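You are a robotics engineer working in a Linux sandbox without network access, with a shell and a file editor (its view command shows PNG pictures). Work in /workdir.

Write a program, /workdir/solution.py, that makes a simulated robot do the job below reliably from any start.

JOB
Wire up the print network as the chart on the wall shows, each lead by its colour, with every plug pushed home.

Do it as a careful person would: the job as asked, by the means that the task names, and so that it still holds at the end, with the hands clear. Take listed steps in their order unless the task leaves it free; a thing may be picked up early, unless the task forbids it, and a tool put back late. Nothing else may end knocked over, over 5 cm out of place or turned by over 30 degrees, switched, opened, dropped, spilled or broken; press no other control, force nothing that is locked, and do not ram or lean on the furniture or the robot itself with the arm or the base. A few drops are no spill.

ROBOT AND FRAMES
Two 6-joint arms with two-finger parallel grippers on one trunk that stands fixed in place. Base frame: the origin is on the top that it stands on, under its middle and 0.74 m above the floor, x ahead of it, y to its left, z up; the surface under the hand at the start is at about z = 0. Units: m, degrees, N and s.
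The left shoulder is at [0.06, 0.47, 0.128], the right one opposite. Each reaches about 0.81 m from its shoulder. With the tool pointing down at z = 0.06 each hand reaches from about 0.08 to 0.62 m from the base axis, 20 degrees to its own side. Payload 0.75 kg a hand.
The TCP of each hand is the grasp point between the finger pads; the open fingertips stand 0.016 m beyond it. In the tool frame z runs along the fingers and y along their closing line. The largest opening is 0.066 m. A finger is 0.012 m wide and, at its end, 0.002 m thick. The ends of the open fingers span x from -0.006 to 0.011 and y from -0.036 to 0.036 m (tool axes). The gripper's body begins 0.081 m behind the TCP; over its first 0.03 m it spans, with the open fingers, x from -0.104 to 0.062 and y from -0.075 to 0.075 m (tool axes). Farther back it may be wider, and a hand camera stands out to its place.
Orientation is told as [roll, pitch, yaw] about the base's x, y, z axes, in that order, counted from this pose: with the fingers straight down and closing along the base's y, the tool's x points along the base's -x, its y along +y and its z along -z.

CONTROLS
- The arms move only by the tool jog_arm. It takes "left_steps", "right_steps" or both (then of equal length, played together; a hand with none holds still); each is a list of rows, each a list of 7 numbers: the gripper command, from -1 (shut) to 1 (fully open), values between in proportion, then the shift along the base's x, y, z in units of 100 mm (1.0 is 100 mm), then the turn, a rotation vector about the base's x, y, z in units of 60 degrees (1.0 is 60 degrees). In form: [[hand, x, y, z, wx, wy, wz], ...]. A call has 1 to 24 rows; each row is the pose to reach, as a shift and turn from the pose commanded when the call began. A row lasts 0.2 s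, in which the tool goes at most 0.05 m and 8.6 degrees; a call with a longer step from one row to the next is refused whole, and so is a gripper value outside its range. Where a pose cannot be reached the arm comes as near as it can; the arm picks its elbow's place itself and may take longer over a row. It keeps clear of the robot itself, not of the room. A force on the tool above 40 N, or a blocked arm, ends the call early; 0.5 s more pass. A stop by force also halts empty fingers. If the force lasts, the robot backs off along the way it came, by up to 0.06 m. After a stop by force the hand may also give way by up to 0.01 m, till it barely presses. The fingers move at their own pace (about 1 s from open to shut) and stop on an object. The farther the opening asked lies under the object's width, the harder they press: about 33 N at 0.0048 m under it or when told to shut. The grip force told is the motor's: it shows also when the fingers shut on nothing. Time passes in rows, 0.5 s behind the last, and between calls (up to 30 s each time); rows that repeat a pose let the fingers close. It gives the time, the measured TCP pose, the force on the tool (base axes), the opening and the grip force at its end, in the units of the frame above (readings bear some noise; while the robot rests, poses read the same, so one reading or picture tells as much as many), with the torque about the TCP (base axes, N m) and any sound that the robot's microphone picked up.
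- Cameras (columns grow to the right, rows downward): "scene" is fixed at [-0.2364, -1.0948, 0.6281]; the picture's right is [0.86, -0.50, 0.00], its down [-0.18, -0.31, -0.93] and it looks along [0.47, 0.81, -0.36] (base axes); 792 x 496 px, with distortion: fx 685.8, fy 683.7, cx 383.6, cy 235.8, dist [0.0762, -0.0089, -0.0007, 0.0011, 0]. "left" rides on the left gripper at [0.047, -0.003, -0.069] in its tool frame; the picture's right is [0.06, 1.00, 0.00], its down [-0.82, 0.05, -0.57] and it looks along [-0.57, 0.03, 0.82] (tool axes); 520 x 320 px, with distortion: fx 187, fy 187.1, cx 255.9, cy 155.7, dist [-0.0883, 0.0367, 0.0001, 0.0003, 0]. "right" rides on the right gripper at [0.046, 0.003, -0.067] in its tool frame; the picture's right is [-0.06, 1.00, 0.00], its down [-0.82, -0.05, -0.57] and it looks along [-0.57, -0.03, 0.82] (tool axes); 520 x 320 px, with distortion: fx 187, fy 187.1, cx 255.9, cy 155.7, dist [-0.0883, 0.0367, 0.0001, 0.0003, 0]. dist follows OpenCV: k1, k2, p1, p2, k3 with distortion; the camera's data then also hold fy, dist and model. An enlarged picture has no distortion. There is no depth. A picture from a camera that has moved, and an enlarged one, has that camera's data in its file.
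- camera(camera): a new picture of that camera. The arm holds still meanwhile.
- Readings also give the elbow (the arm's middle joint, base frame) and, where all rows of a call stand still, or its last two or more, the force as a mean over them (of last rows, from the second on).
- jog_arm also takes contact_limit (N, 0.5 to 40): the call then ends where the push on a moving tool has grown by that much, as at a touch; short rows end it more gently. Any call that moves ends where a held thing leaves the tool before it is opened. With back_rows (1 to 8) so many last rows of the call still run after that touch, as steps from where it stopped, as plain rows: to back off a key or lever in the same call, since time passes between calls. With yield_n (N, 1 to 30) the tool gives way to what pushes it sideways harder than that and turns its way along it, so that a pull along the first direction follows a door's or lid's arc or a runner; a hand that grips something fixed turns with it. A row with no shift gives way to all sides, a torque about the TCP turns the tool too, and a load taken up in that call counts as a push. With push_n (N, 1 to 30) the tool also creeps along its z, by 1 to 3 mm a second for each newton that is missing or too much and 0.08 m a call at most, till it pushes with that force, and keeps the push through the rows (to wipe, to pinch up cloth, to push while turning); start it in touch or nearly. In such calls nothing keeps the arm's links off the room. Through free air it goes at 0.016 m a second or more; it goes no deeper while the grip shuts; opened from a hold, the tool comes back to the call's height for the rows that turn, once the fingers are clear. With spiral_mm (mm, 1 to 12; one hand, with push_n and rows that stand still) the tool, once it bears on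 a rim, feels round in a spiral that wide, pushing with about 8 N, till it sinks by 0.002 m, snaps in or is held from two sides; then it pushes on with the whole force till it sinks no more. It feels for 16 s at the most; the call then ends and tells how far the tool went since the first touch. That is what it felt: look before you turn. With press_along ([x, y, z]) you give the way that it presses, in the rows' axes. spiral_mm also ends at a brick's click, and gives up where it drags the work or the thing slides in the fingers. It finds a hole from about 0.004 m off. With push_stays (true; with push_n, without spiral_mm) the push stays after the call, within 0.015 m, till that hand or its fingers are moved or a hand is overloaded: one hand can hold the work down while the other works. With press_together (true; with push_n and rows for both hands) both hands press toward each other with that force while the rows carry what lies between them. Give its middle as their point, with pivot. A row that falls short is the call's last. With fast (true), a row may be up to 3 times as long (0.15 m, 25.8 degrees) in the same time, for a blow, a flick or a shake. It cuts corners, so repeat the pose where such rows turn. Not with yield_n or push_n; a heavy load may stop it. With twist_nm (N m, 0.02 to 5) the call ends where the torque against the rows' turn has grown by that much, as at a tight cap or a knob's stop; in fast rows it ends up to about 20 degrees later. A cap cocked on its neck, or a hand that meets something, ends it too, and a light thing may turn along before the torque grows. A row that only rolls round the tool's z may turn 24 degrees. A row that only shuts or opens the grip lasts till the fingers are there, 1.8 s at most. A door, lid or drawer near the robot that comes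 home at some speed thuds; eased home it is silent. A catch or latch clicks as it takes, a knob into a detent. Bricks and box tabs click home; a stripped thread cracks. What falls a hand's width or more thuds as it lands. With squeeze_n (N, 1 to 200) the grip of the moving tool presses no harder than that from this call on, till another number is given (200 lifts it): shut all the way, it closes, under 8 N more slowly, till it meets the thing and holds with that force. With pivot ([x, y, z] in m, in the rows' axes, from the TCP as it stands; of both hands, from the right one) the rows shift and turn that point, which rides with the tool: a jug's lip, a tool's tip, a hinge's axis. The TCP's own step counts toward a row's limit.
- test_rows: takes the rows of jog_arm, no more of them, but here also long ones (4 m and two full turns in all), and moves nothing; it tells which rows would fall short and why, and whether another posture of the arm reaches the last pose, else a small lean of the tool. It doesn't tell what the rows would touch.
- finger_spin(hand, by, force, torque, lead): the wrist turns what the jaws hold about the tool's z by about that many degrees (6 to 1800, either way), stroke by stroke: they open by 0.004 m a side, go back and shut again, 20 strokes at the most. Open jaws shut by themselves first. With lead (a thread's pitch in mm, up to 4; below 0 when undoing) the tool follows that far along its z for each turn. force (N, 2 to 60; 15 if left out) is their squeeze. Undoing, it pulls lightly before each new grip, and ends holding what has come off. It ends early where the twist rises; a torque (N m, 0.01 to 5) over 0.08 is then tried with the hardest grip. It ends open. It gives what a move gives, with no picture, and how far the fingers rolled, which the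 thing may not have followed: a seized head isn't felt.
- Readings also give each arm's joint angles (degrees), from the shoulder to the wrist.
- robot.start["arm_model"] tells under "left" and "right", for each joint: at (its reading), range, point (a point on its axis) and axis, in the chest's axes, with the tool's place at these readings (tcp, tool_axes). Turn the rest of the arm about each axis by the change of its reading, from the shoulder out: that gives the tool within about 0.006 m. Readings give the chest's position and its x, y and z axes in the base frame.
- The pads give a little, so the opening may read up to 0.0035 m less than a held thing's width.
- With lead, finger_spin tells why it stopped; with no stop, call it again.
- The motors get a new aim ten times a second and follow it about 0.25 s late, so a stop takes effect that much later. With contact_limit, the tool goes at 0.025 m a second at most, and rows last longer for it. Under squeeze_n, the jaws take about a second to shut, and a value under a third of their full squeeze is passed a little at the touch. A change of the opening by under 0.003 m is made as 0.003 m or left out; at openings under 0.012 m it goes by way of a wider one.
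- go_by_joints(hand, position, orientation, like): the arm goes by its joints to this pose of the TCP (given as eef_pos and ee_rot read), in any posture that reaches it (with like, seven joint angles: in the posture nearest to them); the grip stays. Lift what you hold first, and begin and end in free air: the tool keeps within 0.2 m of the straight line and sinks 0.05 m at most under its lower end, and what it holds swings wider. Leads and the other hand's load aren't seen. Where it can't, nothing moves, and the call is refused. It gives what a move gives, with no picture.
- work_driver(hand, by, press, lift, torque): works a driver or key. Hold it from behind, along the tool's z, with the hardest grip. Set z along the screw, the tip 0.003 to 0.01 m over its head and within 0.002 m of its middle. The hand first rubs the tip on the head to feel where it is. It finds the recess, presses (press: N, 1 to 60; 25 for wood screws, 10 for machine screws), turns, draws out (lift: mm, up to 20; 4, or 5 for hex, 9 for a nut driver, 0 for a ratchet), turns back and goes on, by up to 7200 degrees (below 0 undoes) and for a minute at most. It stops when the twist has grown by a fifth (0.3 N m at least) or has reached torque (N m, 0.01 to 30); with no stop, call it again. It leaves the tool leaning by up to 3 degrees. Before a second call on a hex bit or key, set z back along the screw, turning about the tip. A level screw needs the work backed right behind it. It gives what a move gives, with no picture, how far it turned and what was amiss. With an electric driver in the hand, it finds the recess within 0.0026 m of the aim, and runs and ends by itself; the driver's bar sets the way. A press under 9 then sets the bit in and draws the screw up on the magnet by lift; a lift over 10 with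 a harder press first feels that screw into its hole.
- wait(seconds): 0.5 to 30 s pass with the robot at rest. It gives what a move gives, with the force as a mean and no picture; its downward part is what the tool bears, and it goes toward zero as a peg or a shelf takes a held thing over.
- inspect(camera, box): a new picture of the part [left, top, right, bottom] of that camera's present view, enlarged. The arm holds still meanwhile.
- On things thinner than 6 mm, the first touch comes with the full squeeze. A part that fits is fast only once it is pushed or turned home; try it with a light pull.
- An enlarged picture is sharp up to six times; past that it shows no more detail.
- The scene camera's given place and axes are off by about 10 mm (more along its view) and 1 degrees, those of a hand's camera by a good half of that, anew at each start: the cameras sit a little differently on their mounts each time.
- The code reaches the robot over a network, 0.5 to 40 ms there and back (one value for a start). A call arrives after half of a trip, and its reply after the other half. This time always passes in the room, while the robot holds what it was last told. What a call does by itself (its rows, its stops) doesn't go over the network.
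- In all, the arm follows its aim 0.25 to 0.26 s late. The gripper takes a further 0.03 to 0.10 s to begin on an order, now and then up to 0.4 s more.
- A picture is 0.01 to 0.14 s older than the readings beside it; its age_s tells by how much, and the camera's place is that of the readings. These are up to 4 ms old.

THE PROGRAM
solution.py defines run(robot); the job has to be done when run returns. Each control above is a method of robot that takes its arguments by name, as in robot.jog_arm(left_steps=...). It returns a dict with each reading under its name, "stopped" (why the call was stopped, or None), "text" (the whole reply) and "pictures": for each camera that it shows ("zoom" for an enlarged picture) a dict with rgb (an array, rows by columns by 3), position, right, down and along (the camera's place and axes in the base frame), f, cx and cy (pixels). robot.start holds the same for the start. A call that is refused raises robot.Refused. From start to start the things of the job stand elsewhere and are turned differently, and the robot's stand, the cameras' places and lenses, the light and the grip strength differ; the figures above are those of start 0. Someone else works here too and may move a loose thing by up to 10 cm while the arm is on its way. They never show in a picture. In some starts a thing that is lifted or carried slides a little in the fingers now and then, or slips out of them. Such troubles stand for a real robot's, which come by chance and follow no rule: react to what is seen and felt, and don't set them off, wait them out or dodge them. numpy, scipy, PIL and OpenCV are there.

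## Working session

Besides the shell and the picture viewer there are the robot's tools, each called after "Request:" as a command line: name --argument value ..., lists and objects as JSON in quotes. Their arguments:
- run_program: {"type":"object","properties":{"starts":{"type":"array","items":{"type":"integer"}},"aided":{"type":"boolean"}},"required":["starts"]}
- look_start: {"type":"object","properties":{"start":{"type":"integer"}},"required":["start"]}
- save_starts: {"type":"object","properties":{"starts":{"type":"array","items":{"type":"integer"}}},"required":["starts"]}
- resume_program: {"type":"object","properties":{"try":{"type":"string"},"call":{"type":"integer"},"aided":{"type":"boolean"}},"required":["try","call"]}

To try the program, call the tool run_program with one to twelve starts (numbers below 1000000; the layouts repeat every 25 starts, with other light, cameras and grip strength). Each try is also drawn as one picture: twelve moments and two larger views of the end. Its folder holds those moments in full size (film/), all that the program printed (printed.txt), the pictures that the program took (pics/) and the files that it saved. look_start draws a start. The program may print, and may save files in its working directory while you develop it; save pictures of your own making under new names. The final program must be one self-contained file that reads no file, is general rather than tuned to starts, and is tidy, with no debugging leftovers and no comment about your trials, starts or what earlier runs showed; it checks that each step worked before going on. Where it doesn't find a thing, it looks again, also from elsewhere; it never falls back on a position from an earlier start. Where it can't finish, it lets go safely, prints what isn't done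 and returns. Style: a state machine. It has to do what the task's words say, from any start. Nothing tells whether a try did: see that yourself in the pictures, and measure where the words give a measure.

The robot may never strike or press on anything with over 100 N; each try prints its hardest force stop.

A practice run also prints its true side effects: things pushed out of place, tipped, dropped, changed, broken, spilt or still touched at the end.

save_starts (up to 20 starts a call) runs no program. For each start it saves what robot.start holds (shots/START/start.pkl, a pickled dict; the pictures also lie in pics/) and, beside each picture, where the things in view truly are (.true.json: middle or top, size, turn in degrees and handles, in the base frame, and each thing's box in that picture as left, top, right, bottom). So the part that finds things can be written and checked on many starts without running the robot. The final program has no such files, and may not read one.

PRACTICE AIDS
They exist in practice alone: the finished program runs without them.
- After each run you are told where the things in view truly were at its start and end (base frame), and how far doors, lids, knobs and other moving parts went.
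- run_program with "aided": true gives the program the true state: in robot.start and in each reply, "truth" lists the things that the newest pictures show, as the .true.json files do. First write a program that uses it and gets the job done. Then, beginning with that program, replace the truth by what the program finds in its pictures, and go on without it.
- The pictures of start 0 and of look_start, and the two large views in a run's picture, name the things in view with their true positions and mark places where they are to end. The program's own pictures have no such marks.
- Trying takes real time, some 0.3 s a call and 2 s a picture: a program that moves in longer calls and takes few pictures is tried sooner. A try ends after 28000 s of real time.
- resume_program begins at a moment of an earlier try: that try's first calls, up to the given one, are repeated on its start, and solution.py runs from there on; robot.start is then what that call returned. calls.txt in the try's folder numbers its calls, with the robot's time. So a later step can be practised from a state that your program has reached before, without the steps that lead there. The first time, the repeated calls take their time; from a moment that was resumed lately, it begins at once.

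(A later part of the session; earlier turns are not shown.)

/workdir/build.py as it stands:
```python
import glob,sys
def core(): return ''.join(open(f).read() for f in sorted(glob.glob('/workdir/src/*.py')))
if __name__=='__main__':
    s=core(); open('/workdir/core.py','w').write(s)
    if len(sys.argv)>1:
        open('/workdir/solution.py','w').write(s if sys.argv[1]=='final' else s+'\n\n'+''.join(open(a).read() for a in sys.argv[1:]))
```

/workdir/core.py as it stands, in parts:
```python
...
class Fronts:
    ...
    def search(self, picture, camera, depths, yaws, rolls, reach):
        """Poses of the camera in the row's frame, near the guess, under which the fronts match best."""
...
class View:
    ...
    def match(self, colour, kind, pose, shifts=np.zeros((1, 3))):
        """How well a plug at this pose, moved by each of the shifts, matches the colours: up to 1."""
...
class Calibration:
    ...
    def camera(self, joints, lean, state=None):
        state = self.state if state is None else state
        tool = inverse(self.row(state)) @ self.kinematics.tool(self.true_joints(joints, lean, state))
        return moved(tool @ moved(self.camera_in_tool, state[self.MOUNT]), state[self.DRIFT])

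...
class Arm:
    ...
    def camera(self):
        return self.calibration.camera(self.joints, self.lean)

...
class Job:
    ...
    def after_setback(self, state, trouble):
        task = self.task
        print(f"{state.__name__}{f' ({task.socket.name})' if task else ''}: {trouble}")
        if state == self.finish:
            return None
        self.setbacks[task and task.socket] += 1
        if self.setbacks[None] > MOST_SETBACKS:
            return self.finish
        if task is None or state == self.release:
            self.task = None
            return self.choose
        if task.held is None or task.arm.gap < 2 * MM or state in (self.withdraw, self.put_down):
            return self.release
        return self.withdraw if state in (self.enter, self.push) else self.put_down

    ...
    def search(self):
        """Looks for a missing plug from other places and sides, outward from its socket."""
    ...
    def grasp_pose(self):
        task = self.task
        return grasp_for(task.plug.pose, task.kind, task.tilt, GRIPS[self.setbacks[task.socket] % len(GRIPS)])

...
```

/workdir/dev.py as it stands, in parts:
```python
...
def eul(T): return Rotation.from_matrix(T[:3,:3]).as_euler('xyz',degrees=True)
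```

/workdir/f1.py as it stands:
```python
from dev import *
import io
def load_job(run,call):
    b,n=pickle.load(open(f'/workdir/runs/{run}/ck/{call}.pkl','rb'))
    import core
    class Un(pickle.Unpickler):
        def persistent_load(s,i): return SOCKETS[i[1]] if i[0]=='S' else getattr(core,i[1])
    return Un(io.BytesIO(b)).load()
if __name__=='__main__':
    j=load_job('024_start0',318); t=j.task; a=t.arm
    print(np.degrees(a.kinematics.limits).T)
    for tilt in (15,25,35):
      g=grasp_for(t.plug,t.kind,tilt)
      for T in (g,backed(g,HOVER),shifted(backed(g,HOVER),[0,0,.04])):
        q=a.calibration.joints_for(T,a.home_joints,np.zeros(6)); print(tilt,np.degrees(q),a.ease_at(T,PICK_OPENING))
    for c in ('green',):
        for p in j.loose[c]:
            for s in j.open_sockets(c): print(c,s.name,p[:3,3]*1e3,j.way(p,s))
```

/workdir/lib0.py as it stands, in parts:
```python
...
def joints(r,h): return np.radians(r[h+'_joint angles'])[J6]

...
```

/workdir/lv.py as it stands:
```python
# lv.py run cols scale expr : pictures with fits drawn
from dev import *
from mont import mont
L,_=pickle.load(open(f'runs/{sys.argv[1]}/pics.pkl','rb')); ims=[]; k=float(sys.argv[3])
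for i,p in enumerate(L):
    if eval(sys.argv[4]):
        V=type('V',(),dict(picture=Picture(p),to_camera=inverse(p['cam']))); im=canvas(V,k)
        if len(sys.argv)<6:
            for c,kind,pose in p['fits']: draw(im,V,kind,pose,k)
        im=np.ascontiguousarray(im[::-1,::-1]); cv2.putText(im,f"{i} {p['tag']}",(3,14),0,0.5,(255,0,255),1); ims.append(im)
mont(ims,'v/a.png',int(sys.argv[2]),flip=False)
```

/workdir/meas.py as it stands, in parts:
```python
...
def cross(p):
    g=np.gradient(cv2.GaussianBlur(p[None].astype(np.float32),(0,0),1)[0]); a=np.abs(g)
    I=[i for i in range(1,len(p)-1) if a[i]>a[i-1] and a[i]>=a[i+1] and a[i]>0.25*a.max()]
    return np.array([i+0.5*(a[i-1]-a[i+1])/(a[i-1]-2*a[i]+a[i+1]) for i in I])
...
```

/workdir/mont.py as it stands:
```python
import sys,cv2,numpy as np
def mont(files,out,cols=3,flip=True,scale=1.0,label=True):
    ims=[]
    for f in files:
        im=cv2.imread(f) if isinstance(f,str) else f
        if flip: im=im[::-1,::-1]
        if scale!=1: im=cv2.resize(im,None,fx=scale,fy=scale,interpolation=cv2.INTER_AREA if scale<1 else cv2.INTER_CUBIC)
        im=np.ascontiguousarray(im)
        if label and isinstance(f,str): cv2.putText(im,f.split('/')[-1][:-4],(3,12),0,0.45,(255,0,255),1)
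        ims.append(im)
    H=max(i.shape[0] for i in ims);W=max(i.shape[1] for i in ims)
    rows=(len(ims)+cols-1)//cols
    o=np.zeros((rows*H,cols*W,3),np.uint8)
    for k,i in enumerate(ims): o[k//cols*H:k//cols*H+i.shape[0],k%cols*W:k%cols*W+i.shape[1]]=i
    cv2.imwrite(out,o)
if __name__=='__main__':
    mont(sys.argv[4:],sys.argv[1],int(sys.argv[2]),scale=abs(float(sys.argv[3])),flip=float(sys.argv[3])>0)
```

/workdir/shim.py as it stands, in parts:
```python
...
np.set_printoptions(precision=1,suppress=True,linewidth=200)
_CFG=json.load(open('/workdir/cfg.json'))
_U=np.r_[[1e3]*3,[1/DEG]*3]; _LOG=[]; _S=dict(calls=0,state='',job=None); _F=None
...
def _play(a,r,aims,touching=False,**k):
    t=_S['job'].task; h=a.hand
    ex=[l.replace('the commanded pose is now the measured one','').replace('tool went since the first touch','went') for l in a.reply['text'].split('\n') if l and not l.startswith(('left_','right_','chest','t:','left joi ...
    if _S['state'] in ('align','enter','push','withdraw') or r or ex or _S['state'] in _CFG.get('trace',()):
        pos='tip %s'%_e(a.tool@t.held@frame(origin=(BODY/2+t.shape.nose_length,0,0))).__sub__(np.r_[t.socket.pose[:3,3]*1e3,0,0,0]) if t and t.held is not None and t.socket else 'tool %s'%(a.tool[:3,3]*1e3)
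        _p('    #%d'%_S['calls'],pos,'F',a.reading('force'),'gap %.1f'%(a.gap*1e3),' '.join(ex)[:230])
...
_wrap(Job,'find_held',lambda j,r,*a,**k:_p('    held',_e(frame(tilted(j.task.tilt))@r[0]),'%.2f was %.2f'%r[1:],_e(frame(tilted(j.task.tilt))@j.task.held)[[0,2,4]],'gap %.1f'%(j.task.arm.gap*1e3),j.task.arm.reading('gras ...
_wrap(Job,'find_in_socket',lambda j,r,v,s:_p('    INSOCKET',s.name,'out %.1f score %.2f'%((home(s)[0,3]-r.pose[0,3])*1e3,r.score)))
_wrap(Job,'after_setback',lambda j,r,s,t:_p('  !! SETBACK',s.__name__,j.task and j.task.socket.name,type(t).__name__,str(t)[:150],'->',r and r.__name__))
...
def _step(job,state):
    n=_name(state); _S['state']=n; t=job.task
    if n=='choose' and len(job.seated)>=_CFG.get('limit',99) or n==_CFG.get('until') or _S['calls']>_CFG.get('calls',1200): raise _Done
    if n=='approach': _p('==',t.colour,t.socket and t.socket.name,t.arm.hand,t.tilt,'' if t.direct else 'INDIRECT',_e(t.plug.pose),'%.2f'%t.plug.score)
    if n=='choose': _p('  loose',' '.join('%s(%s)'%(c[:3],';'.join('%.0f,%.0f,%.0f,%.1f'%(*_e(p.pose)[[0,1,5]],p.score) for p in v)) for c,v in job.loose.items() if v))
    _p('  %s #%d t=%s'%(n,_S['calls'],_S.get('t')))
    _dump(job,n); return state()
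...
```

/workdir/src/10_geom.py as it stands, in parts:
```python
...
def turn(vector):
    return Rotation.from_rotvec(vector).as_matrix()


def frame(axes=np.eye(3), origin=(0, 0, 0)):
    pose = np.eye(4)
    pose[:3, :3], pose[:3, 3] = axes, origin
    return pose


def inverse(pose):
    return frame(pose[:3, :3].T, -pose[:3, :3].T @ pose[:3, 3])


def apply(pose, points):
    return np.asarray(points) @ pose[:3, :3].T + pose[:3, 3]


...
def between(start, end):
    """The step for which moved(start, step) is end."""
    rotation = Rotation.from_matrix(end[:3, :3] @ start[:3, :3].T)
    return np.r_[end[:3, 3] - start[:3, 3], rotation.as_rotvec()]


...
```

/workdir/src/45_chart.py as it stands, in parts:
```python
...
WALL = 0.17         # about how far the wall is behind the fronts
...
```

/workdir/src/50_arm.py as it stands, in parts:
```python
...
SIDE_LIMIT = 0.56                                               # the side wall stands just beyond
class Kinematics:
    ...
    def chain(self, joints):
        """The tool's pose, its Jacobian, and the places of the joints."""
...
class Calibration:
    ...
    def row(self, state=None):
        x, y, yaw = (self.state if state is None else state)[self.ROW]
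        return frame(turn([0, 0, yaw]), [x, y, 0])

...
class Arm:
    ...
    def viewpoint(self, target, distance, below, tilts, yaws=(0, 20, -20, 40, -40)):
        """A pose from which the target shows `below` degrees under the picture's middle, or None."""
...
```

```bash
cd /workdir && cat > ed.py <<'E'
def sub(path,old,new,count=1):
    path='/workdir/'+{'A':'src/50_arm.py','J':'src/70_job.py','P':'src/40_plugs.py','C':'src/45_chart.py','S':'shim.py','R':'src/30_row.py','G':'src/10_geom.py','F':'src/35_fingers.py'}.get(path,path)
    s=open(path).read(); assert old in s,(path,old); open(path,'w').write(s.replace(old,new,count))
E
python3 - <<'E'
from ed import sub
sub('A','SIDE_LIMIT = 0.56                                               # the side wall stands just beyond','SIDE_LIMIT = 0.525                                              # in the row\'s frame; the side wall is just beyond')
sub('A','''        widest = apply(self.calibration.row(), points)[:, 1].max()
        elbow = self.kinematics.chain(joints)[2][2]
''','''        upper_arm = apply(inverse(self.calibration.row()), self.kinematics.upper_arm_corners(joints))
''')
sub('A','(SIDE_LIMIT - max(widest, elbow[1] + 0.03)) / 0.02,','(SIDE_LIMIT - max(points[:, 1].max(), upper_arm[:, 1].max())) / 0.015,')
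sub('A','''    def friction(self, joints):''','''    def upper_arm_corners(self, joints):
        """The two corners behind the elbow, which swing outward when the arm leans back."""
        across = turn(self.axes[0] * (joints[0] - self.zero[0])) @ self.axes[1]
        back = np.cross([0, 0, 1], across) * (0.025 - 0.3 * np.sin(joints[1]))
        return self.points[0] + back + np.outer([0.05, -0.05], across)

    def friction(self, joints):''')
sub('J','pose = arm.viewpoint(target, 0.42, 22, (75, 70, 80, 65), (0, 15, -15))\n','poses = (arm.viewpoint(target, distance, 22, (75, 70, 80, 65), (0, 15)) for distance in (0.41, 0.37, 0.33))\n            pose = next((pose for pose in poses if pose is not None), None)\n')
E
python3 build.py shim.py; cat > f3.py <<'E'
from f1 import *
j=load_job('028_start7',22); M=pickle.load(open('runs/028_start7/moves.pkl','rb'))
a=j.left
print(a.kinematics.axes[:2])
for m in M:
    if m['hand']=='left': print(m['call'],m['state'],'%.3f'%max(a.kinematics.upper_arm_corners(q)[:,1].max() for q in m['aims']),end=' | ')
print()
for X,Y in ((0.42,0.03),(0.47,0.03),(0.53,0.03),(0.42,0.1),(0.53,0.1)):
  for a,y in ((j.right,-0.27),(j.left,0.15)):
    a.calibration.state[:]=0; a.calibration.state[:3]=X,Y,0
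    print(X,Y,a.hand,[a.viewpoint(np.array([WALL,y,0.33]),d,22,(75,70,80,65),(0,15)) is not None for d in (.41,.37,.33,.29)])
E
python3 f3.py
```

```text
[[ 0.    0.   -1.  ]
 [ 0.78  0.63  0.  ]]
2 calibrate 0.514 | 4 calibrate 0.517 | 6 calibrate 0.479 | 8 calibrate 0.486 | 10 calibrate 0.474 | 12 calibrate 0.546 | 26 read_chart 0.608 | 
0.42 0.03 right [True, True, True, True]
0.42 0.03 left [False, False, True, True]
0.47 0.03 right [True, True, True, True]
0.47 0.03 left [True, True, True, True]
0.53 0.03 right [True, True, True, True]
0.53 0.03 left [True, True, True, True]
0.42 0.1 right [True, True, True, True]
0.42 0.1 left [True, True, True, True]
0.53 0.1 right [True, True, True, True]
0.53 0.1 left [True, True, True, True]
```

```bash
cd /workdir && echo '{}' > cfg.json && cat > sm.py <<'E'
# sm.py RUNPREFIX [v]: one line for each plug (v) or only the troubles
import sys,re,glob
v=len(sys.argv)>2
for d in sorted(glob.glob(f'/workdir/runs/{sys.argv[1]}*')):
    try: L=open(d+'/log.txt').read().split('\n')
    except: continue
    print('###',d.split('/')[-1],[l for l in L if l.startswith('END')])
    cur=None; st=''; out=[]; bad=False; chk=[]
    def flush():
        global cur,bad
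        if cur and (v or bad): print(cur)
        cur=None; bad=False
    tip=None
    for l in L:
        m=re.match(r'  (\w+) #(\d+)',l)
        if l.startswith('=='):
            flush(); cur=re.sub(r'\s+',' ',l[3:]); cur=re.sub(r'\[ ?(\S+) (\S+) (\S+) \S+ \S+ (\S+?) ?\]',lambda m:'(%.0f,%.0f,%.0f;%.0f)'%tuple(map(float,m.groups())),cur); bad='INDIRECT' in l; continue
        if m:
            if st=='align' and tip and cur: cur+=' at(%s,%s,%s)'%tuple(tip[:3])
            if st=='push' and cur: cur+=' push%d->(%s,%s,%s)'%(n-1,*tip[:3]); bad|=n>7
            st=m[1]; n=0
            if st=='approach' and cur: cur='#'+m[2]+' '+cur
            if st in('withdraw','put_down') and cur: cur+=' '+st.upper()+'#'+m[2]; bad=True
            if st in ('check','search','finish'): flush()
            if st=='search': print('  SEARCH #'+m[2])
            continue
        t=re.search(r'tip \[([^\]]*)\]',l)
        if t:
            tip=t[1].split(); n+=1
            if st=='enter' and n==1: cur+=' E:%s(%s,%s,%s)'%('snap' if 'snap' in l else 'sank' if 'sank' in l else 'none',*tip[:3])
        if 'held [' in l and st=='examine' and cur:
            h=re.search(r'held \[([^\]]*)\] (\S+)',l); x=h[1].split(); cur+=' h(%s,%s,%s|%s)'%(x[0],x[2],x[4],h[2])
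        if 'INSOCKET' in l and st=='check': x=l.split(); chk.append(x[-3]+'/'+x[-1][1:])
        if 'SETBACK' in l:
            if cur: cur+=' !!'+l[13:150]; bad=True
            else: print(l[:200])
        elif re.search('leant|blocked|limit|thud|Error|left the|heard: (?!snap)',l):
            s=' <<'+re.sub(r'.*gap \S+','',l)[:90]+'>>'
            if cur: cur+=s; bad=True
            else: print(l[:200])
    flush(); print('  check',' '.join(chk))
E
python3 build.py shim.py
```

```text
(no output)
```

Request:
run_program --starts '[0,7]'

```text
start 0: the program ran to its end; ended at 1124 s after 746 calls; force stops 0; side effects: none; picture: runs/029_start0/film.png
truly, at the start (base frame, m): black usb lead middle [0.216, 0.343, 0.003]; black usb plug middle [0.313, 0.411, 0.006], turned -69.0 degrees; black usb plug middle [0.333, 0.36, 0.006], turned -69.0 degrees; blue network lead middle [0.147, 0.187, 0.003]; blue network plug middle [0.263, 0.214, 0.007], turned -90.0 degrees; blue network plug middle [0.263, 0.16, 0.007], turned -90.0 degrees; yellow network lead middle [0.258, 0.095, 0.003]; yellow network plug middle [0.367, 0.146, 0.007], turned -78.0 degrees; yellow network plug middle [0.378, 0.093, 0.007], turned -78.0 degrees; green network lead middle [0.255, -0.026, 0.004]; green network plug middle [0.363, 0.011, 0.007], turned -87.0 degrees; green network plug middle [0.374, -0.015, 0.007], turned -72.0 degrees; grey usb lead middle [0.262, -0.089, 0.003]; grey usb plug middle [0.379, -0.101, 0.006], turned -106.0 degrees; grey usb plug middle [0.362, -0.152, 0.006], turned -109.0 degrees; red power lead middle [0.203, -0.208, 0.003]
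truly, at the end (base frame, m): black usb lead middle [0.287, 0.344, 0.025]; black usb plug middle [0.399, 0.384, 0.046], turned -90.0 degrees; black usb plug middle [0.399, 0.31, 0.046], turned -89.0 degrees; blue network lead middle [0.264, 0.2, 0.023]; blue network plug middle [0.4, 0.25, 0.046], turned -89.0 degrees; blue network plug middle [0.314, 0.09, 0.025], turned -146.0 degrees; yellow network lead middle [0.287, 0.139, 0.023]; yellow network plug middle [0.401, 0.176, 0.046], turned -90.0 degrees; yellow network plug middle [0.401, 0.101, 0.046], turned -90.0 degrees; green network lead middle [0.287, -0.046, 0.023]; green network plug middle [0.401, -0.007, 0.045], turned -90.0 degrees; green network plug middle [0.402, -0.08, 0.046], turned -90.0 degrees; grey usb lead middle [0.29, -0.183, 0.021]; grey usb plug middle [0.399, -0.126, 0.046], turned -89.0 degrees; grey usb plug middle [0.398, -0.242, 0.044], turned -93.0 degrees; red power lead middle [0.297, -0.272, 0.023]
read_chart: no view of the chart
read_chart: no view of the chart
read_chart: no view of the chart
examine (GATEWAY WAN): the plug has slid too far in the fingers
examine (GATEWAY LAN 1): the plug has slid too far in the fingers
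examine (DISK USB): out of reach
examine (GATEWAY LAN 1): the plug has slid too far in the fingers
grasp (GATEWAY LAN 1): the fingers don't get down beside the plug
grasp (GATEWAY LAN 1): the fingers don't get down beside the plug
examine (GATEWAY LAN 1): the plug has slid too far in the fingers
push (GATEWAY LAN 1): out of reach
enter (GATEWAY LAN 1): no straight way
withdraw (GATEWAY LAN 1): out of reach
Not done: no blue plug is home in GATEWAY LAN 1.

start 7: the program ran to its end; ended at 635 s after 413 calls; force stops 2, the hardest at 42 N; side effects: none; picture: runs/029_start7/film.png
truly, at the start (base frame, m): black usb lead middle [0.352, 0.425, 0.003]; black usb plug middle [0.462, 0.384, 0.006], turned -124.0 degrees; black usb plug middle [0.432, 0.339, 0.006], turned -124.0 degrees; blue network lead middle [0.328, 0.185, 0.003]; blue network plug middle [0.42, 0.261, 0.007], turned -64.0 degrees; blue network plug middle [0.444, 0.212, 0.007], turned -64.0 degrees; yellow network lead middle [0.338, 0.09, 0.003]; yellow network plug middle [0.443, 0.147, 0.007], turned -75.0 degrees; yellow network plug middle [0.458, 0.095, 0.007], turned -75.0 degrees; green network lead middle [0.353, -0.051, 0.003]; green network plug middle [0.459, 0.003, 0.007], turned -75.0 degrees; green network plug middle [0.473, -0.048, 0.007], turned -80.0 degrees; grey usb lead middle [0.287, -0.091, 0.004]; grey usb plug middle [0.405, -0.09, 0.007], turned -106.0 degrees; grey usb plug middle [0.39, -0.153, 0.006], turned -105.0 degrees; red power lead middle [0.345, -0.225, 0.003]
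truly, at the end (base frame, m): black usb lead middle [0.387, 0.347, 0.027]; black usb plug middle [0.499, 0.384, 0.047], turned -90.0 degrees; black usb plug middle [0.499, 0.311, 0.047], turned -89.0 degrees; blue network lead middle [0.398, 0.15, 0.027]; blue network plug middle [0.501, 0.251, 0.046], turned -90.0 degrees; blue network plug middle [0.502, 0.047, 0.046], turned -90.0 degrees; yellow network lead middle [0.388, 0.128, 0.021]; yellow network plug middle [0.501, 0.176, 0.045], turned -90.0 degrees; yellow network plug middle [0.501, 0.101, 0.046], turned -90.0 degrees; green network lead middle [0.387, -0.043, 0.024]; green network plug middle [0.502, -0.007, 0.046], turned -90.0 degrees; green network plug middle [0.502, -0.08, 0.046], turned -90.0 degrees; grey usb lead middle [0.388, -0.16, 0.025]; grey usb plug middle [0.499, -0.126, 0.046], turned -90.0 degrees; grey usb plug middle [0.49, -0.235, 0.013], turned -123.0 degrees; red power lead middle [0.398, -0.274, 0.024]
examine (LABEL PRINTER USB): the fingers don't hold the plug
grasp (PRINT SERVER DC IN): stopped in row 2 (right hand): the force on the tool passed its limit at 42 N (the readings are from after the stop); the commanded pose is now the measured one
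```

```bash
cd /workdir; python3 sm.py 029 v
```

```text
### 029_start0 ['END 1124.3 746 seated 13 checked 13']
  !! SETBACK read_chart None Unreachable no view of the chart -> choose
  !! SETBACK read_chart None Unreachable no view of the chart -> choose
  !! SETBACK read_chart None Unreachable no view of the chart -> choose
#42 yellow GATEWAY WAN left 30 (-41,45,8;11) 0.74 h(-7.5,-9.6,1.7|0.97) !!examine GATEWAY WAN Setback the plug has slid too far in the fingers -> put_down PUT_DOWN#54
#60 yellow GATEWAY WAN left 30 (-109,52,9;4) 0.65 h(2.8,-10.5,2.5|1.00) at(-1.2,0.2,1.6) E:sank(5.4,-0.3,0.5) push3->(10.6,-0.2,0.9)
#86 orange POWER DC B right 30 (-63,-434,8;-40) 0.97 h(2.2,-9.5,-0.2|0.84) at(-1.3,0.2,3.) E:snap(7.6,0.1,1.2) push0->(7.6,0.1,1.3)
#109 blue COMPUTER LAN left 30 (-155,166,8;1) 0.99 h(1.,-10.6,1.8|1.00) at(-1.6,0.1,1.8) E:sank(7.6,0.1,0.7) push1->(10.7,0.,1.1)
#133 blue GATEWAY LAN 1 left 30 (-151,114,8;-16) 0.99 h(21.7,-11.2,-1.1|0.64) at(-0.9,-0.8,3.8) E:none(3.2,-8.4,9.2) push7->(24.1,-4.9,29.2) WITHDRAW#162 h(10.9,-16.4,8.2|0.46) at(-0.9,-1.1,2.2) E:sank(18.2,-10.6,0.4) push2->(29.9,-6.7,7.8) WITHDRAW#177 h(8.2,-24.9,1.4|0.63) !!examine GATEWAY LAN 1 Setback the plug has slid too far in the fingers -> put_down PUT_DOWN#181
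#187 yellow MODEM OUT left 35 (-43,108,8;13) 0.97 h(-1.9,-9.,2.4|1.00) at(-3.4,-0.7,1.4) E:sank(6.5,-0.9,0.4) push4->(11.,-0.2,1.2)
#211 black COMPUTER USB left 40 (-83,315,4;22) 0.95 h(2.6,-11.2,0.4|1.00) at(-1.6,-0.3,1.) E:snap(8.5,-0.7,0.4) push0->(8.6,-0.7,0.3)
#233 black DISK USB left 50 (-101,365,6;32) 0.95 !!examine DISK USB Unreachable out of reach -> put_down PUT_DOWN#241
#248 black DISK USB left 30 (-96,339,6;35) 0.93 h(2.3,-11.2,-2.4|1.00) at(-0.7,-1.5,0.1) E:snap(8.8,-0.7,0.6) push0->(8.8,-0.7,0.7)
#267 orange LABEL PRINTER DC IN right 35 (-39,-391,9;-5) 0.97 h(3.9,-10.3,-1.1|0.79) at(-1.2,0.4,1.2) E:snap(8.2,0.2,0.7) push0->(8.1,0.2,0.6)
#288 red POWER DC A right 30 (-110,-314,9;-15) 0.99 h(3.5,-9.8,-0.2|0.81) at(-0.9,-0.,1.8) E:snap(7.4,0.1,1.2) push0->(7.4,0.1,1.3)
#310 grey LABEL PRINTER USB right 30 (-54,-199,5;-20) 0.55 h(-1.1,-16.4,18.8|0.59) at(-3.3,0.2,1.4) E:none(2.1,2.5,-0.4) WITHDRAW#328 h(0.4,-12.6,1.6|0.80) at(-3.1,0.6,0.8) E:snap(9.8,0.2,-0.1) push0->(9.8,0.3,-0.1)
#343 grey PRINT SERVER USB right 30 (-38,-153,6;19) 0.57 h(1.8,-13.8,-0.3|0.48) at(-3.1,0.2,1.4) E:snap(9.4,0.9,-0.2) push0->(10.4,0.7,-0.7)
#363 red PRINT SERVER DC IN right 25 (-91,-263,8;39) 0.98 h(8.1,-13.3,-0.5|0.90) at(-1.5,0.5,2.2) E:sank(3.5,0.3,-0.4) push2->(8.8,-0.2,-0.7)
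#386 green PRINT SERVER LAN right 30 (-48,-63,7;21) 0.98 h(1.2,-11.,0.7|0.92) at(-2.8,0.3,1.5) E:sank(6.8,0.9,-0.) push3->(12.4,0.2,0.1)
#410 green GATEWAY LAN 2 right 30 (-74,-24,7;25) 0.99 h(3.8,-12.2,-0.7|0.90) at(-1.1,-0.3,0.1) E:sank(6.2,1.,0.) push4->(12.4,0.4,0.)
  SEARCH #435
#449 blue GATEWAY LAN 1 right 30 (-174,9,12;-16) 0.82 h(-2.8,-20.6,-17.2|1.00) !!examine GATEWAY LAN 1 Setback the plug has slid too far in the fingers -> put_down PUT_DOWN#460
#466 blue GATEWAY LAN 1 right 30 (-115,9,6;11) 0.89 !!grasp GATEWAY LAN 1 Setback the fingers don't get down beside the plug -> release
#477 blue GATEWAY LAN 1 right 30 (-117,6,6;9) 0.89 !!grasp GATEWAY LAN 1 Setback the fingers don't get down beside the plug -> release
#488 blue GATEWAY LAN 1 right 30 (-121,-5,6;5) 0.90 h(3.1,-16.,1.2|0.89) at(-0.3,0.9,2.8) E:none(2.5,10.7,-3.3) WITHDRAW#506 h(3.1,-16.,0.9|0.90) at(-1.3,-0.,2.5) E:none(1.9,10.7,4.8) << the right went: [0.0003, 0.0004, 0.0024] stopped in row 2 (right hand): the arm was block>> WITHDRAW#519 h(3.1,-16.1,1.|0.89) at(-0.1,-0.9,2.5) E:none(6.,4.7,4.2) push4->(21.6,6.1,24.7) WITHDRAW#538 h(8.,-25.,17.5|0.73) !!examine GATEWAY LAN 1 Setback the plug has slid too far in the fingers -> put_down PUT_DOWN#542
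#548 blue GATEWAY LAN 1 right 30 (-136,-0,8;8) 0.87 h(3.8,-9.4,1.2|0.72) at(-2.6,0.8,1.) E:none(2.9,10.9,-1.1) WITHDRAW#567 h(3.5,-9.3,-0.4|0.80) at(-1.3,0.8,4.6) E:none(2.6,14.4,0.9) WITHDRAW#583 h(3.5,-9.4,-0.3|0.82) at(-0.4,0.5,4.6) E:none(2.4,10.9,3.5) WITHDRAW#598 h(3.6,-9.4,-0.4|0.80) at(-0.7,0.2,-0.7) E:none(2.7,6.4,-7.2) WITHDRAW#610 PUT_DOWN#612
#618 blue GATEWAY LAN 1 right 30 (-103,2,8;8) 0.87 h(-2.1,-6.6,2.7|0.71) at(-2.3,-0.2,1.6) E:none(2.1,3.5,-14.6) WITHDRAW#637 h(-2.4,-6.5,2.4|0.71) at(-1.3,1.3,1.6) E:none(1.9,6.3,-7.4) WITHDRAW#650 h(-2.2,-7.,-0.|0.79) at(-2.6,0.3,2.9) E:none(3.2,4.6,-0.2) WITHDRAW#662 h(-2.9,-6.9,0.2|0.83) at(-1.1,1.4,1.6) E:none(1.8,14.,-5.4) WITHDRAW#675 PUT_DOWN#677
#683 blue GATEWAY LAN 1 right 30 (-108,1,8;7) 0.87 h(7.2,-6.5,6.2|0.61) at(-1.2,-0.9,0.6) E:none(1.7,8.4,-6.9) WITHDRAW#701 h(9.3,-10.2,-7.8|0.55) at(-0.9,-0.7,0.4) E:none(6.4,3.1,2.9) !!push GATEWAY LAN 1 Unreachable out of reach -> withdraw push5->(6.4,3.1,3.5) WITHDRAW#718 h(16.8,-14.3,-6.8|0.65) at(-1.4,1.3,5.1) E:none(10.7,16.8,-0.3) !!enter GATEWAY LAN 1 Unreachable no straight way -> withdraw WITHDRAW#728 !!withdraw GATEWAY LAN 1 Unreachable out of reach -> release
  check -1.0/.67 -0.4/.72 -0.4/.76 -1.3/.97 -1.5/.99 -0.9/.00 -1.8/.96 -1.8/.53 -1.6/.00 0.3/.99 -1.9/.89 -1.6/.00 -1.8/.00
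### 029_start7 ['END 634.8 413 seated 14 checked 14']
#36 black DISK USB left 30 (-54,335,6;-34) 0.90 h(7.8,-13.1,-6.|1.00) at(-0.3,-0.5,2.3) E:snap(9.9,-0.3,0.9) push0->(9.9,-0.3,0.9)
#60 black COMPUTER USB left 25 (-88,289,7;-10) 0.90 h(0.4,-11.9,-3.5|1.00) at(-1.,-0.6,1.9) E:snap(9.6,-0.4,1.5) push0->(9.6,-0.4,1.6)
#81 yellow GATEWAY WAN left 30 (-61,47,8;14) 0.97 h(1.6,-10.3,0.8|0.90) at(-1.1,-0.5,1.9) E:sank(7.7,-0.4,0.4) push1->(11.4,-0.4,0.8)
#106 green GATEWAY LAN 2 left 35 (-60,-43,8;15) 0.98 h(2.1,-10.7,0.|0.94) at(-0.2,0.4,2.2) E:none(8.,-0.5,1.2) << the left went: [0.0066, -0.0002, 0.0003] stopped in row 2 (left hand): the force on the t>> push1->(12.2,-0.5,1.2)
#128 red POWER DC A right 30 (-76,-343,8;-23) 1.00 h(1.9,-11.5,0.7|0.94) at(-1.9,-0.1,0.9) E:snap(7.4,0.,0.3) push0->(7.4,0.,0.3)
#151 blue COMPUTER LAN left 30 (-99,213,9;26) 0.99 h(3.5,-9.6,1.|0.87) at(-1.1,-0.2,1.1) E:snap(11.2,-0.3,1.2) push0->(11.3,-0.4,1.2)
#175 blue GATEWAY LAN 1 left 30 (-70,166,9;14) 0.99 h(4.1,-10.2,-6.3|0.84) at(-1.2,-0.8,2.3) E:sank(2.5,-0.4,4.) push4->(12.2,-0.3,3.5)
#199 yellow MODEM OUT left 30 (-76,103,8;5) 0.98 h(3.4,-10.9,1.1|0.93) at(-1.8,-0.4,0.7) E:sank(6.7,-0.6,-0.1) push3->(11.8,0.2,-0.)
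#221 grey PRINT SERVER USB right 30 (-110,-137,6;-16) 0.91 h(4.,-12.2,-1.|0.82) at(-0.9,0.3,1.7) E:snap(9.6,0.1,0.1) push0->(9.6,0.2,0.2)
#245 green PRINT SERVER LAN right 30 (-43,-96,8;16) 1.00 h(2.9,-11.,0.5|0.96) at(-1.1,-0.9,2.) E:none(9.6,-0.2,0.6) push1->(12.,0.1,1.)
#267 red PRINT SERVER DC IN right 30 (-56,-294,8;13) 0.99 h(2.2,-11.4,0.1|0.93) at(-1.9,-0.2,0.7) E:snap(7.8,0.3,-1.2) push0->(7.8,0.3,-1.2)
#286 grey LABEL PRINTER USB right 30 (-80,-247,6;-27) 0.85 << heard: pop>> !!examine LABEL PRINTER USB Setback the fingers don't hold the plug -> put_down PUT_DOWN#295
#301 grey LABEL PRINTER USB right 30 (-65,-252,6;-32) 0.87 h(3.2,-12.9,-2.2|0.77) at(-1.4,-1.4,1.4) E:snap(9.8,0.4,0.1) push0->(9.8,0.4,0.2)
#322 orange LABEL PRINTER DC IN right 30 (-164,-364,10;-30) 0.92 h(3.4,-11.,-0.6|0.94) at(-1.9,-0.1,1.2) E:snap(7.1,0.,0.5) push0->(7.1,0.1,0.6)
#344 orange POWER DC B right 30 (-150,-478,8;-62) 0.97 h(3.6,-9.9,0.2|0.96) at(-2.4,0.,1.3) E:snap(6.9,0.1,1.1) push0->(6.9,0.1,1.1)
  SEARCH #377
#379 red PRINT SERVER DC IN right 30 (-32,-268,9;18) 0.99 << stopped in row 2 (right hand): the force on the tool passed its limit at 42 N (the readin>> !!grasp PRINT SERVER DC IN Setback stopped in row 2 (right hand): the force on the tool passed its limit at 42 N (the readings are from aft << heard: pop>>
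#388 red PRINT SERVER DC IN right 30 (-40,-256,8;27) 1.00 h(5.4,-10.8,-1.6|0.94) at(-2.2,0.6,1.) E:snap(7.7,0.2,0.2) push0->(7.7,0.2,0.2)
  check -1.6/.74 -1.3/.67 -1.1/.94 -0.5/.99 -1.6/.00 -1.3/.70 -1.4/.00 -1.9/.99 -1.5/.72 10.6/.00 -1.9/.99 -1.6/.91 11.7/.00 -2.4/.00 -1.4/.96 -1.8/.00 -1.9/.00 -1.7/.00
```

```bash
cd /workdir && cat > pi.py <<'E'
# pi.py run from to : picture numbers by state between two calls
import sys,re
st='';c=0;o=[]
for l in open(f'/workdir/runs/{sys.argv[1]}/log.txt'):
    m=re.match(r'  (\w+) #(\d+)',l)
    if m: st,c=m[1],int(m[2])
    m=re.match(r'    pic (\d+)',l)
    if m and int(sys.argv[2])<=c<=int(sys.argv[3]): o.append(int(m[1]))
print(tuple(o)+(-1,))
E
cat > pv.sh <<'E'
#!/bin/bash
# pv.sh run cols scale from to [from to ...]
r=$1; c=$2; k=$3; shift 3; e=""
while [ $# -gt 1 ]; do e="$e$(python3 pi.py $r $1 $2)+"; shift 2; done
python3 lv.py $r $c $k "i in $e()" $1
E
chmod +x pv.sh; sed -i 's/^def draw(\(.*\)):/def draw(\1):/' dev.py; grep -n "def draw" -A8 dev.py; ./pv.sh 029_start0 4 0.6 42 55 133 181
```

```text
62:def draw(im,V,kind,pose,k=2,col=(255,0,255),nose=True):
63-    sh=SHAPES[kind]
64-    for parts,cov in (((sh.body,BOOT),(CORD,)),((sh.nose,),(sh.body,)))[:1+nose]:
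65-        pts,_=silhouette(V.picture,V.to_camera@pose,parts,cov,1.2*MM)
66-        for u in V.picture.project(pts): cv2.circle(im,np.int32((u*k+k/2-.5)*16),10,col,-1,cv2.LINE_AA,4)
67-def eul(T): return Rotation.from_matrix(T[:3,:3]).as_euler('xyz',degrees=True)
```

View /workdir/v/a.png

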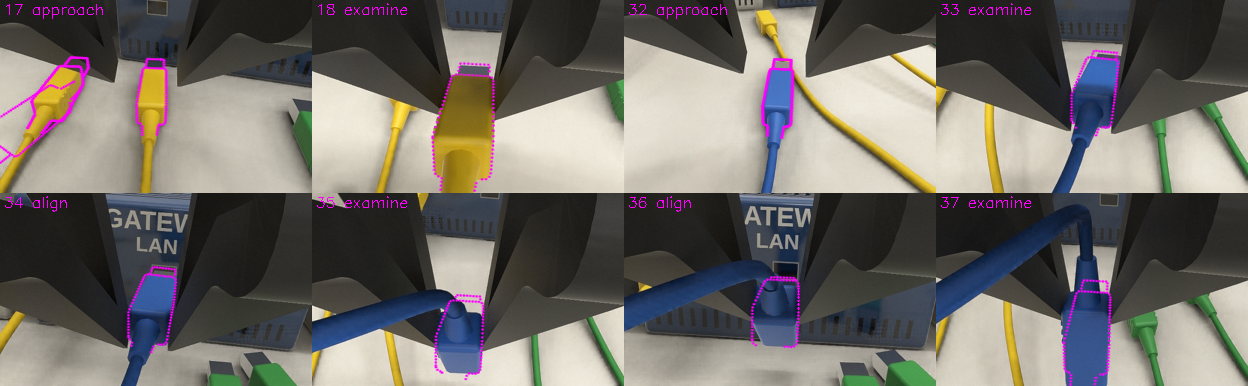

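```bash
cd /workdir && cat > mv.py <<'E'
# mv.py run from to : tool poses (row frame, by the calibration at 'from') after each move
from f1 import *
import glob
run,a0,a1=sys.argv[1],int(sys.argv[2]),int(sys.argv[3])
cs=sorted(int(os.path.basename(f)[:-4]) for f in glob.glob(f'runs/{run}/ck/*.pkl'))
M=pickle.load(open(f'runs/{run}/moves.pkl','rb'))
np.set_printoptions(precision=1)
for m in M:
    if a0<m['call']<=a1:
        j=load_job(run,max(c for c in cs if c<m['call'])); a=getattr(j,m['hand']); c=a.calibration
        T=c.camera(m['q'],0)@c.tool_in_camera; e=eul(T@frame(np.diag([-1,1,-1.])))
        s=''
        if m['state']=='grasp': s='err %s'%(between(j.grasp_pose(),T)*U)
        print(m['call'],m['state'],len(m['aims']),T[:3,3]*1e3,e,m['F'],s,m['stopped'] or '')
E
python3 mv.py 029_start0 42 54; python3 mv.py 029_start0 133 144; grep -A14 "approach #42\|approach #133" runs/029_start0/log.txt | grep "held\|=="
```

```text
43 approach 5 [ -83.4 -470.9  209.1] [ 0.   0.4 -0.5] [-5.8 -1.3 -4.5]  
44 approach 13 [-66.2  40.1  89.9] [  1.4 -30.3  10.2] [-2.7  8.8 -1. ]  
45 approach 3 [-67.4  42.4  51.2] [  1.2 -30.1  10.6] [ 1.1 -2.1  3.2]  
47 grasp 2 [-55.7  46.3  26.5] [  1.5 -30.   11. ] [-2.3  4.2  1.6] err [-9.9  1.4  7.9  1.3  0.2 -0.1] 
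48 grasp 2 [-52.2  44.6  17.5] [  1.1 -29.9  10.7] [-12.6  13.4  14. ] err [-6.4 -0.2 -1.   0.9  0.3 -0.6] 
49 grasp 1 [-49.7  40.9  17.3] [  0.1 -30.   11. ] [-15.1  13.   15.4] err [-4.  -3.9 -1.2  0.1  0.  -0.8] 
50 grasp 1 [-48.4  40.5  17.8] [ -0.8 -29.8  12. ] [-5.7 -7.3  5.9] err [-2.6 -4.3 -0.7 -0.7  0.1 -0.2] 
51 grasp 1 [-35.   51.1  17.8] [ -1.  -30.   14.2] [ 3.  -2.9 -0.2] err [10.8  6.3 -0.7 -0.8 -0.2  1.9] 
52 lift 8 [-89.1  49.7  67.9] [ -0.5 -30.2  13.5] [-0.1 -0.8 -5.9]  
53 examine 7 [-101.8   53.    72.6] [-0.4 -7.8  0.7] [-5.1  8.3 -1.3]  
134 approach 7 [-176.7  123.4  100.4] [ -0.1 -29.8 -16.3] [-0.1 -0.9  4.1]  
135 approach 3 [-175.8  122.4   58. ] [ -0.  -30.  -16.1] [-0.2 -1.1  3.1]  
137 grasp 2 [-165.5  120.    35. ] [ -0.  -29.8 -15.9] [-2.1  2.9  2.3] err [-9.2  4.1 16.5  0.   0.2  0.1] 
138 grasp 2 [-157.1  116.8   16.9] [  0.3 -30.  -16.3] [-7.3 10.2  9.2] err [-0.7  0.9 -1.7  0.2 -0.1 -0.3] 
139 grasp 1 [-155.1  114.1   19. ] [ -0.2 -30.4 -15.8] [ 0.6  3.2 -2.5] err [ 1.2 -1.8  0.4 -0.3 -0.3 -0. ] 
140 grasp 1 [-155.5  114.3   18.9] [ -0.1 -30.2 -15.9] [-0.4  0.1  0.3] err [ 0.9 -1.6  0.3 -0.2 -0.2 -0.1] 
141 lift 5 [-154.5  111.2   69.1] [ -0.  -29.9 -15.8] [-0.1  0.4 -5.2]  
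142 examine 7 [-111.6   -2.6   71.3] [  0.3 -10.2   0.2] [-3.7  9.8 -1.7]  
144 align 5 [-89.9  -3.9  73.4] [ -1.9 -28.8   3.9] [  4.3 -10.9  -1.5]  
    held [-7.5 -0.3 -9.6  1.   1.7  1.1] 0.97 was 0.97 [-8.  -8.9  0.3] gap 13.8 32.9
== yellow GATEWAY WAN left 30  [-108.6   51.5    9.3   -0.    -0.6    3.8] 0.65
    held [ 21.7  -0.6 -11.2   1.9  -1.1  -3. ] 0.64 was 0.15 [  2.7 -10.7   1.9] gap 14.1 32.5
    held [ 23.8  -0.6 -12.5   2.5  -2.6  -4.7] 0.64 was 0.61 [ 21.7 -11.2  -1.1] gap 14.1 32.7
```

```bash
cd /workdir && python3 lv.py 029_start0 4 0.62 "i in $(python3 pi.py 029_start0 449 505)[:8]+$(python3 pi.py 029_start0 548 560)+(29,)" nofits
```

```text
(no output)
```

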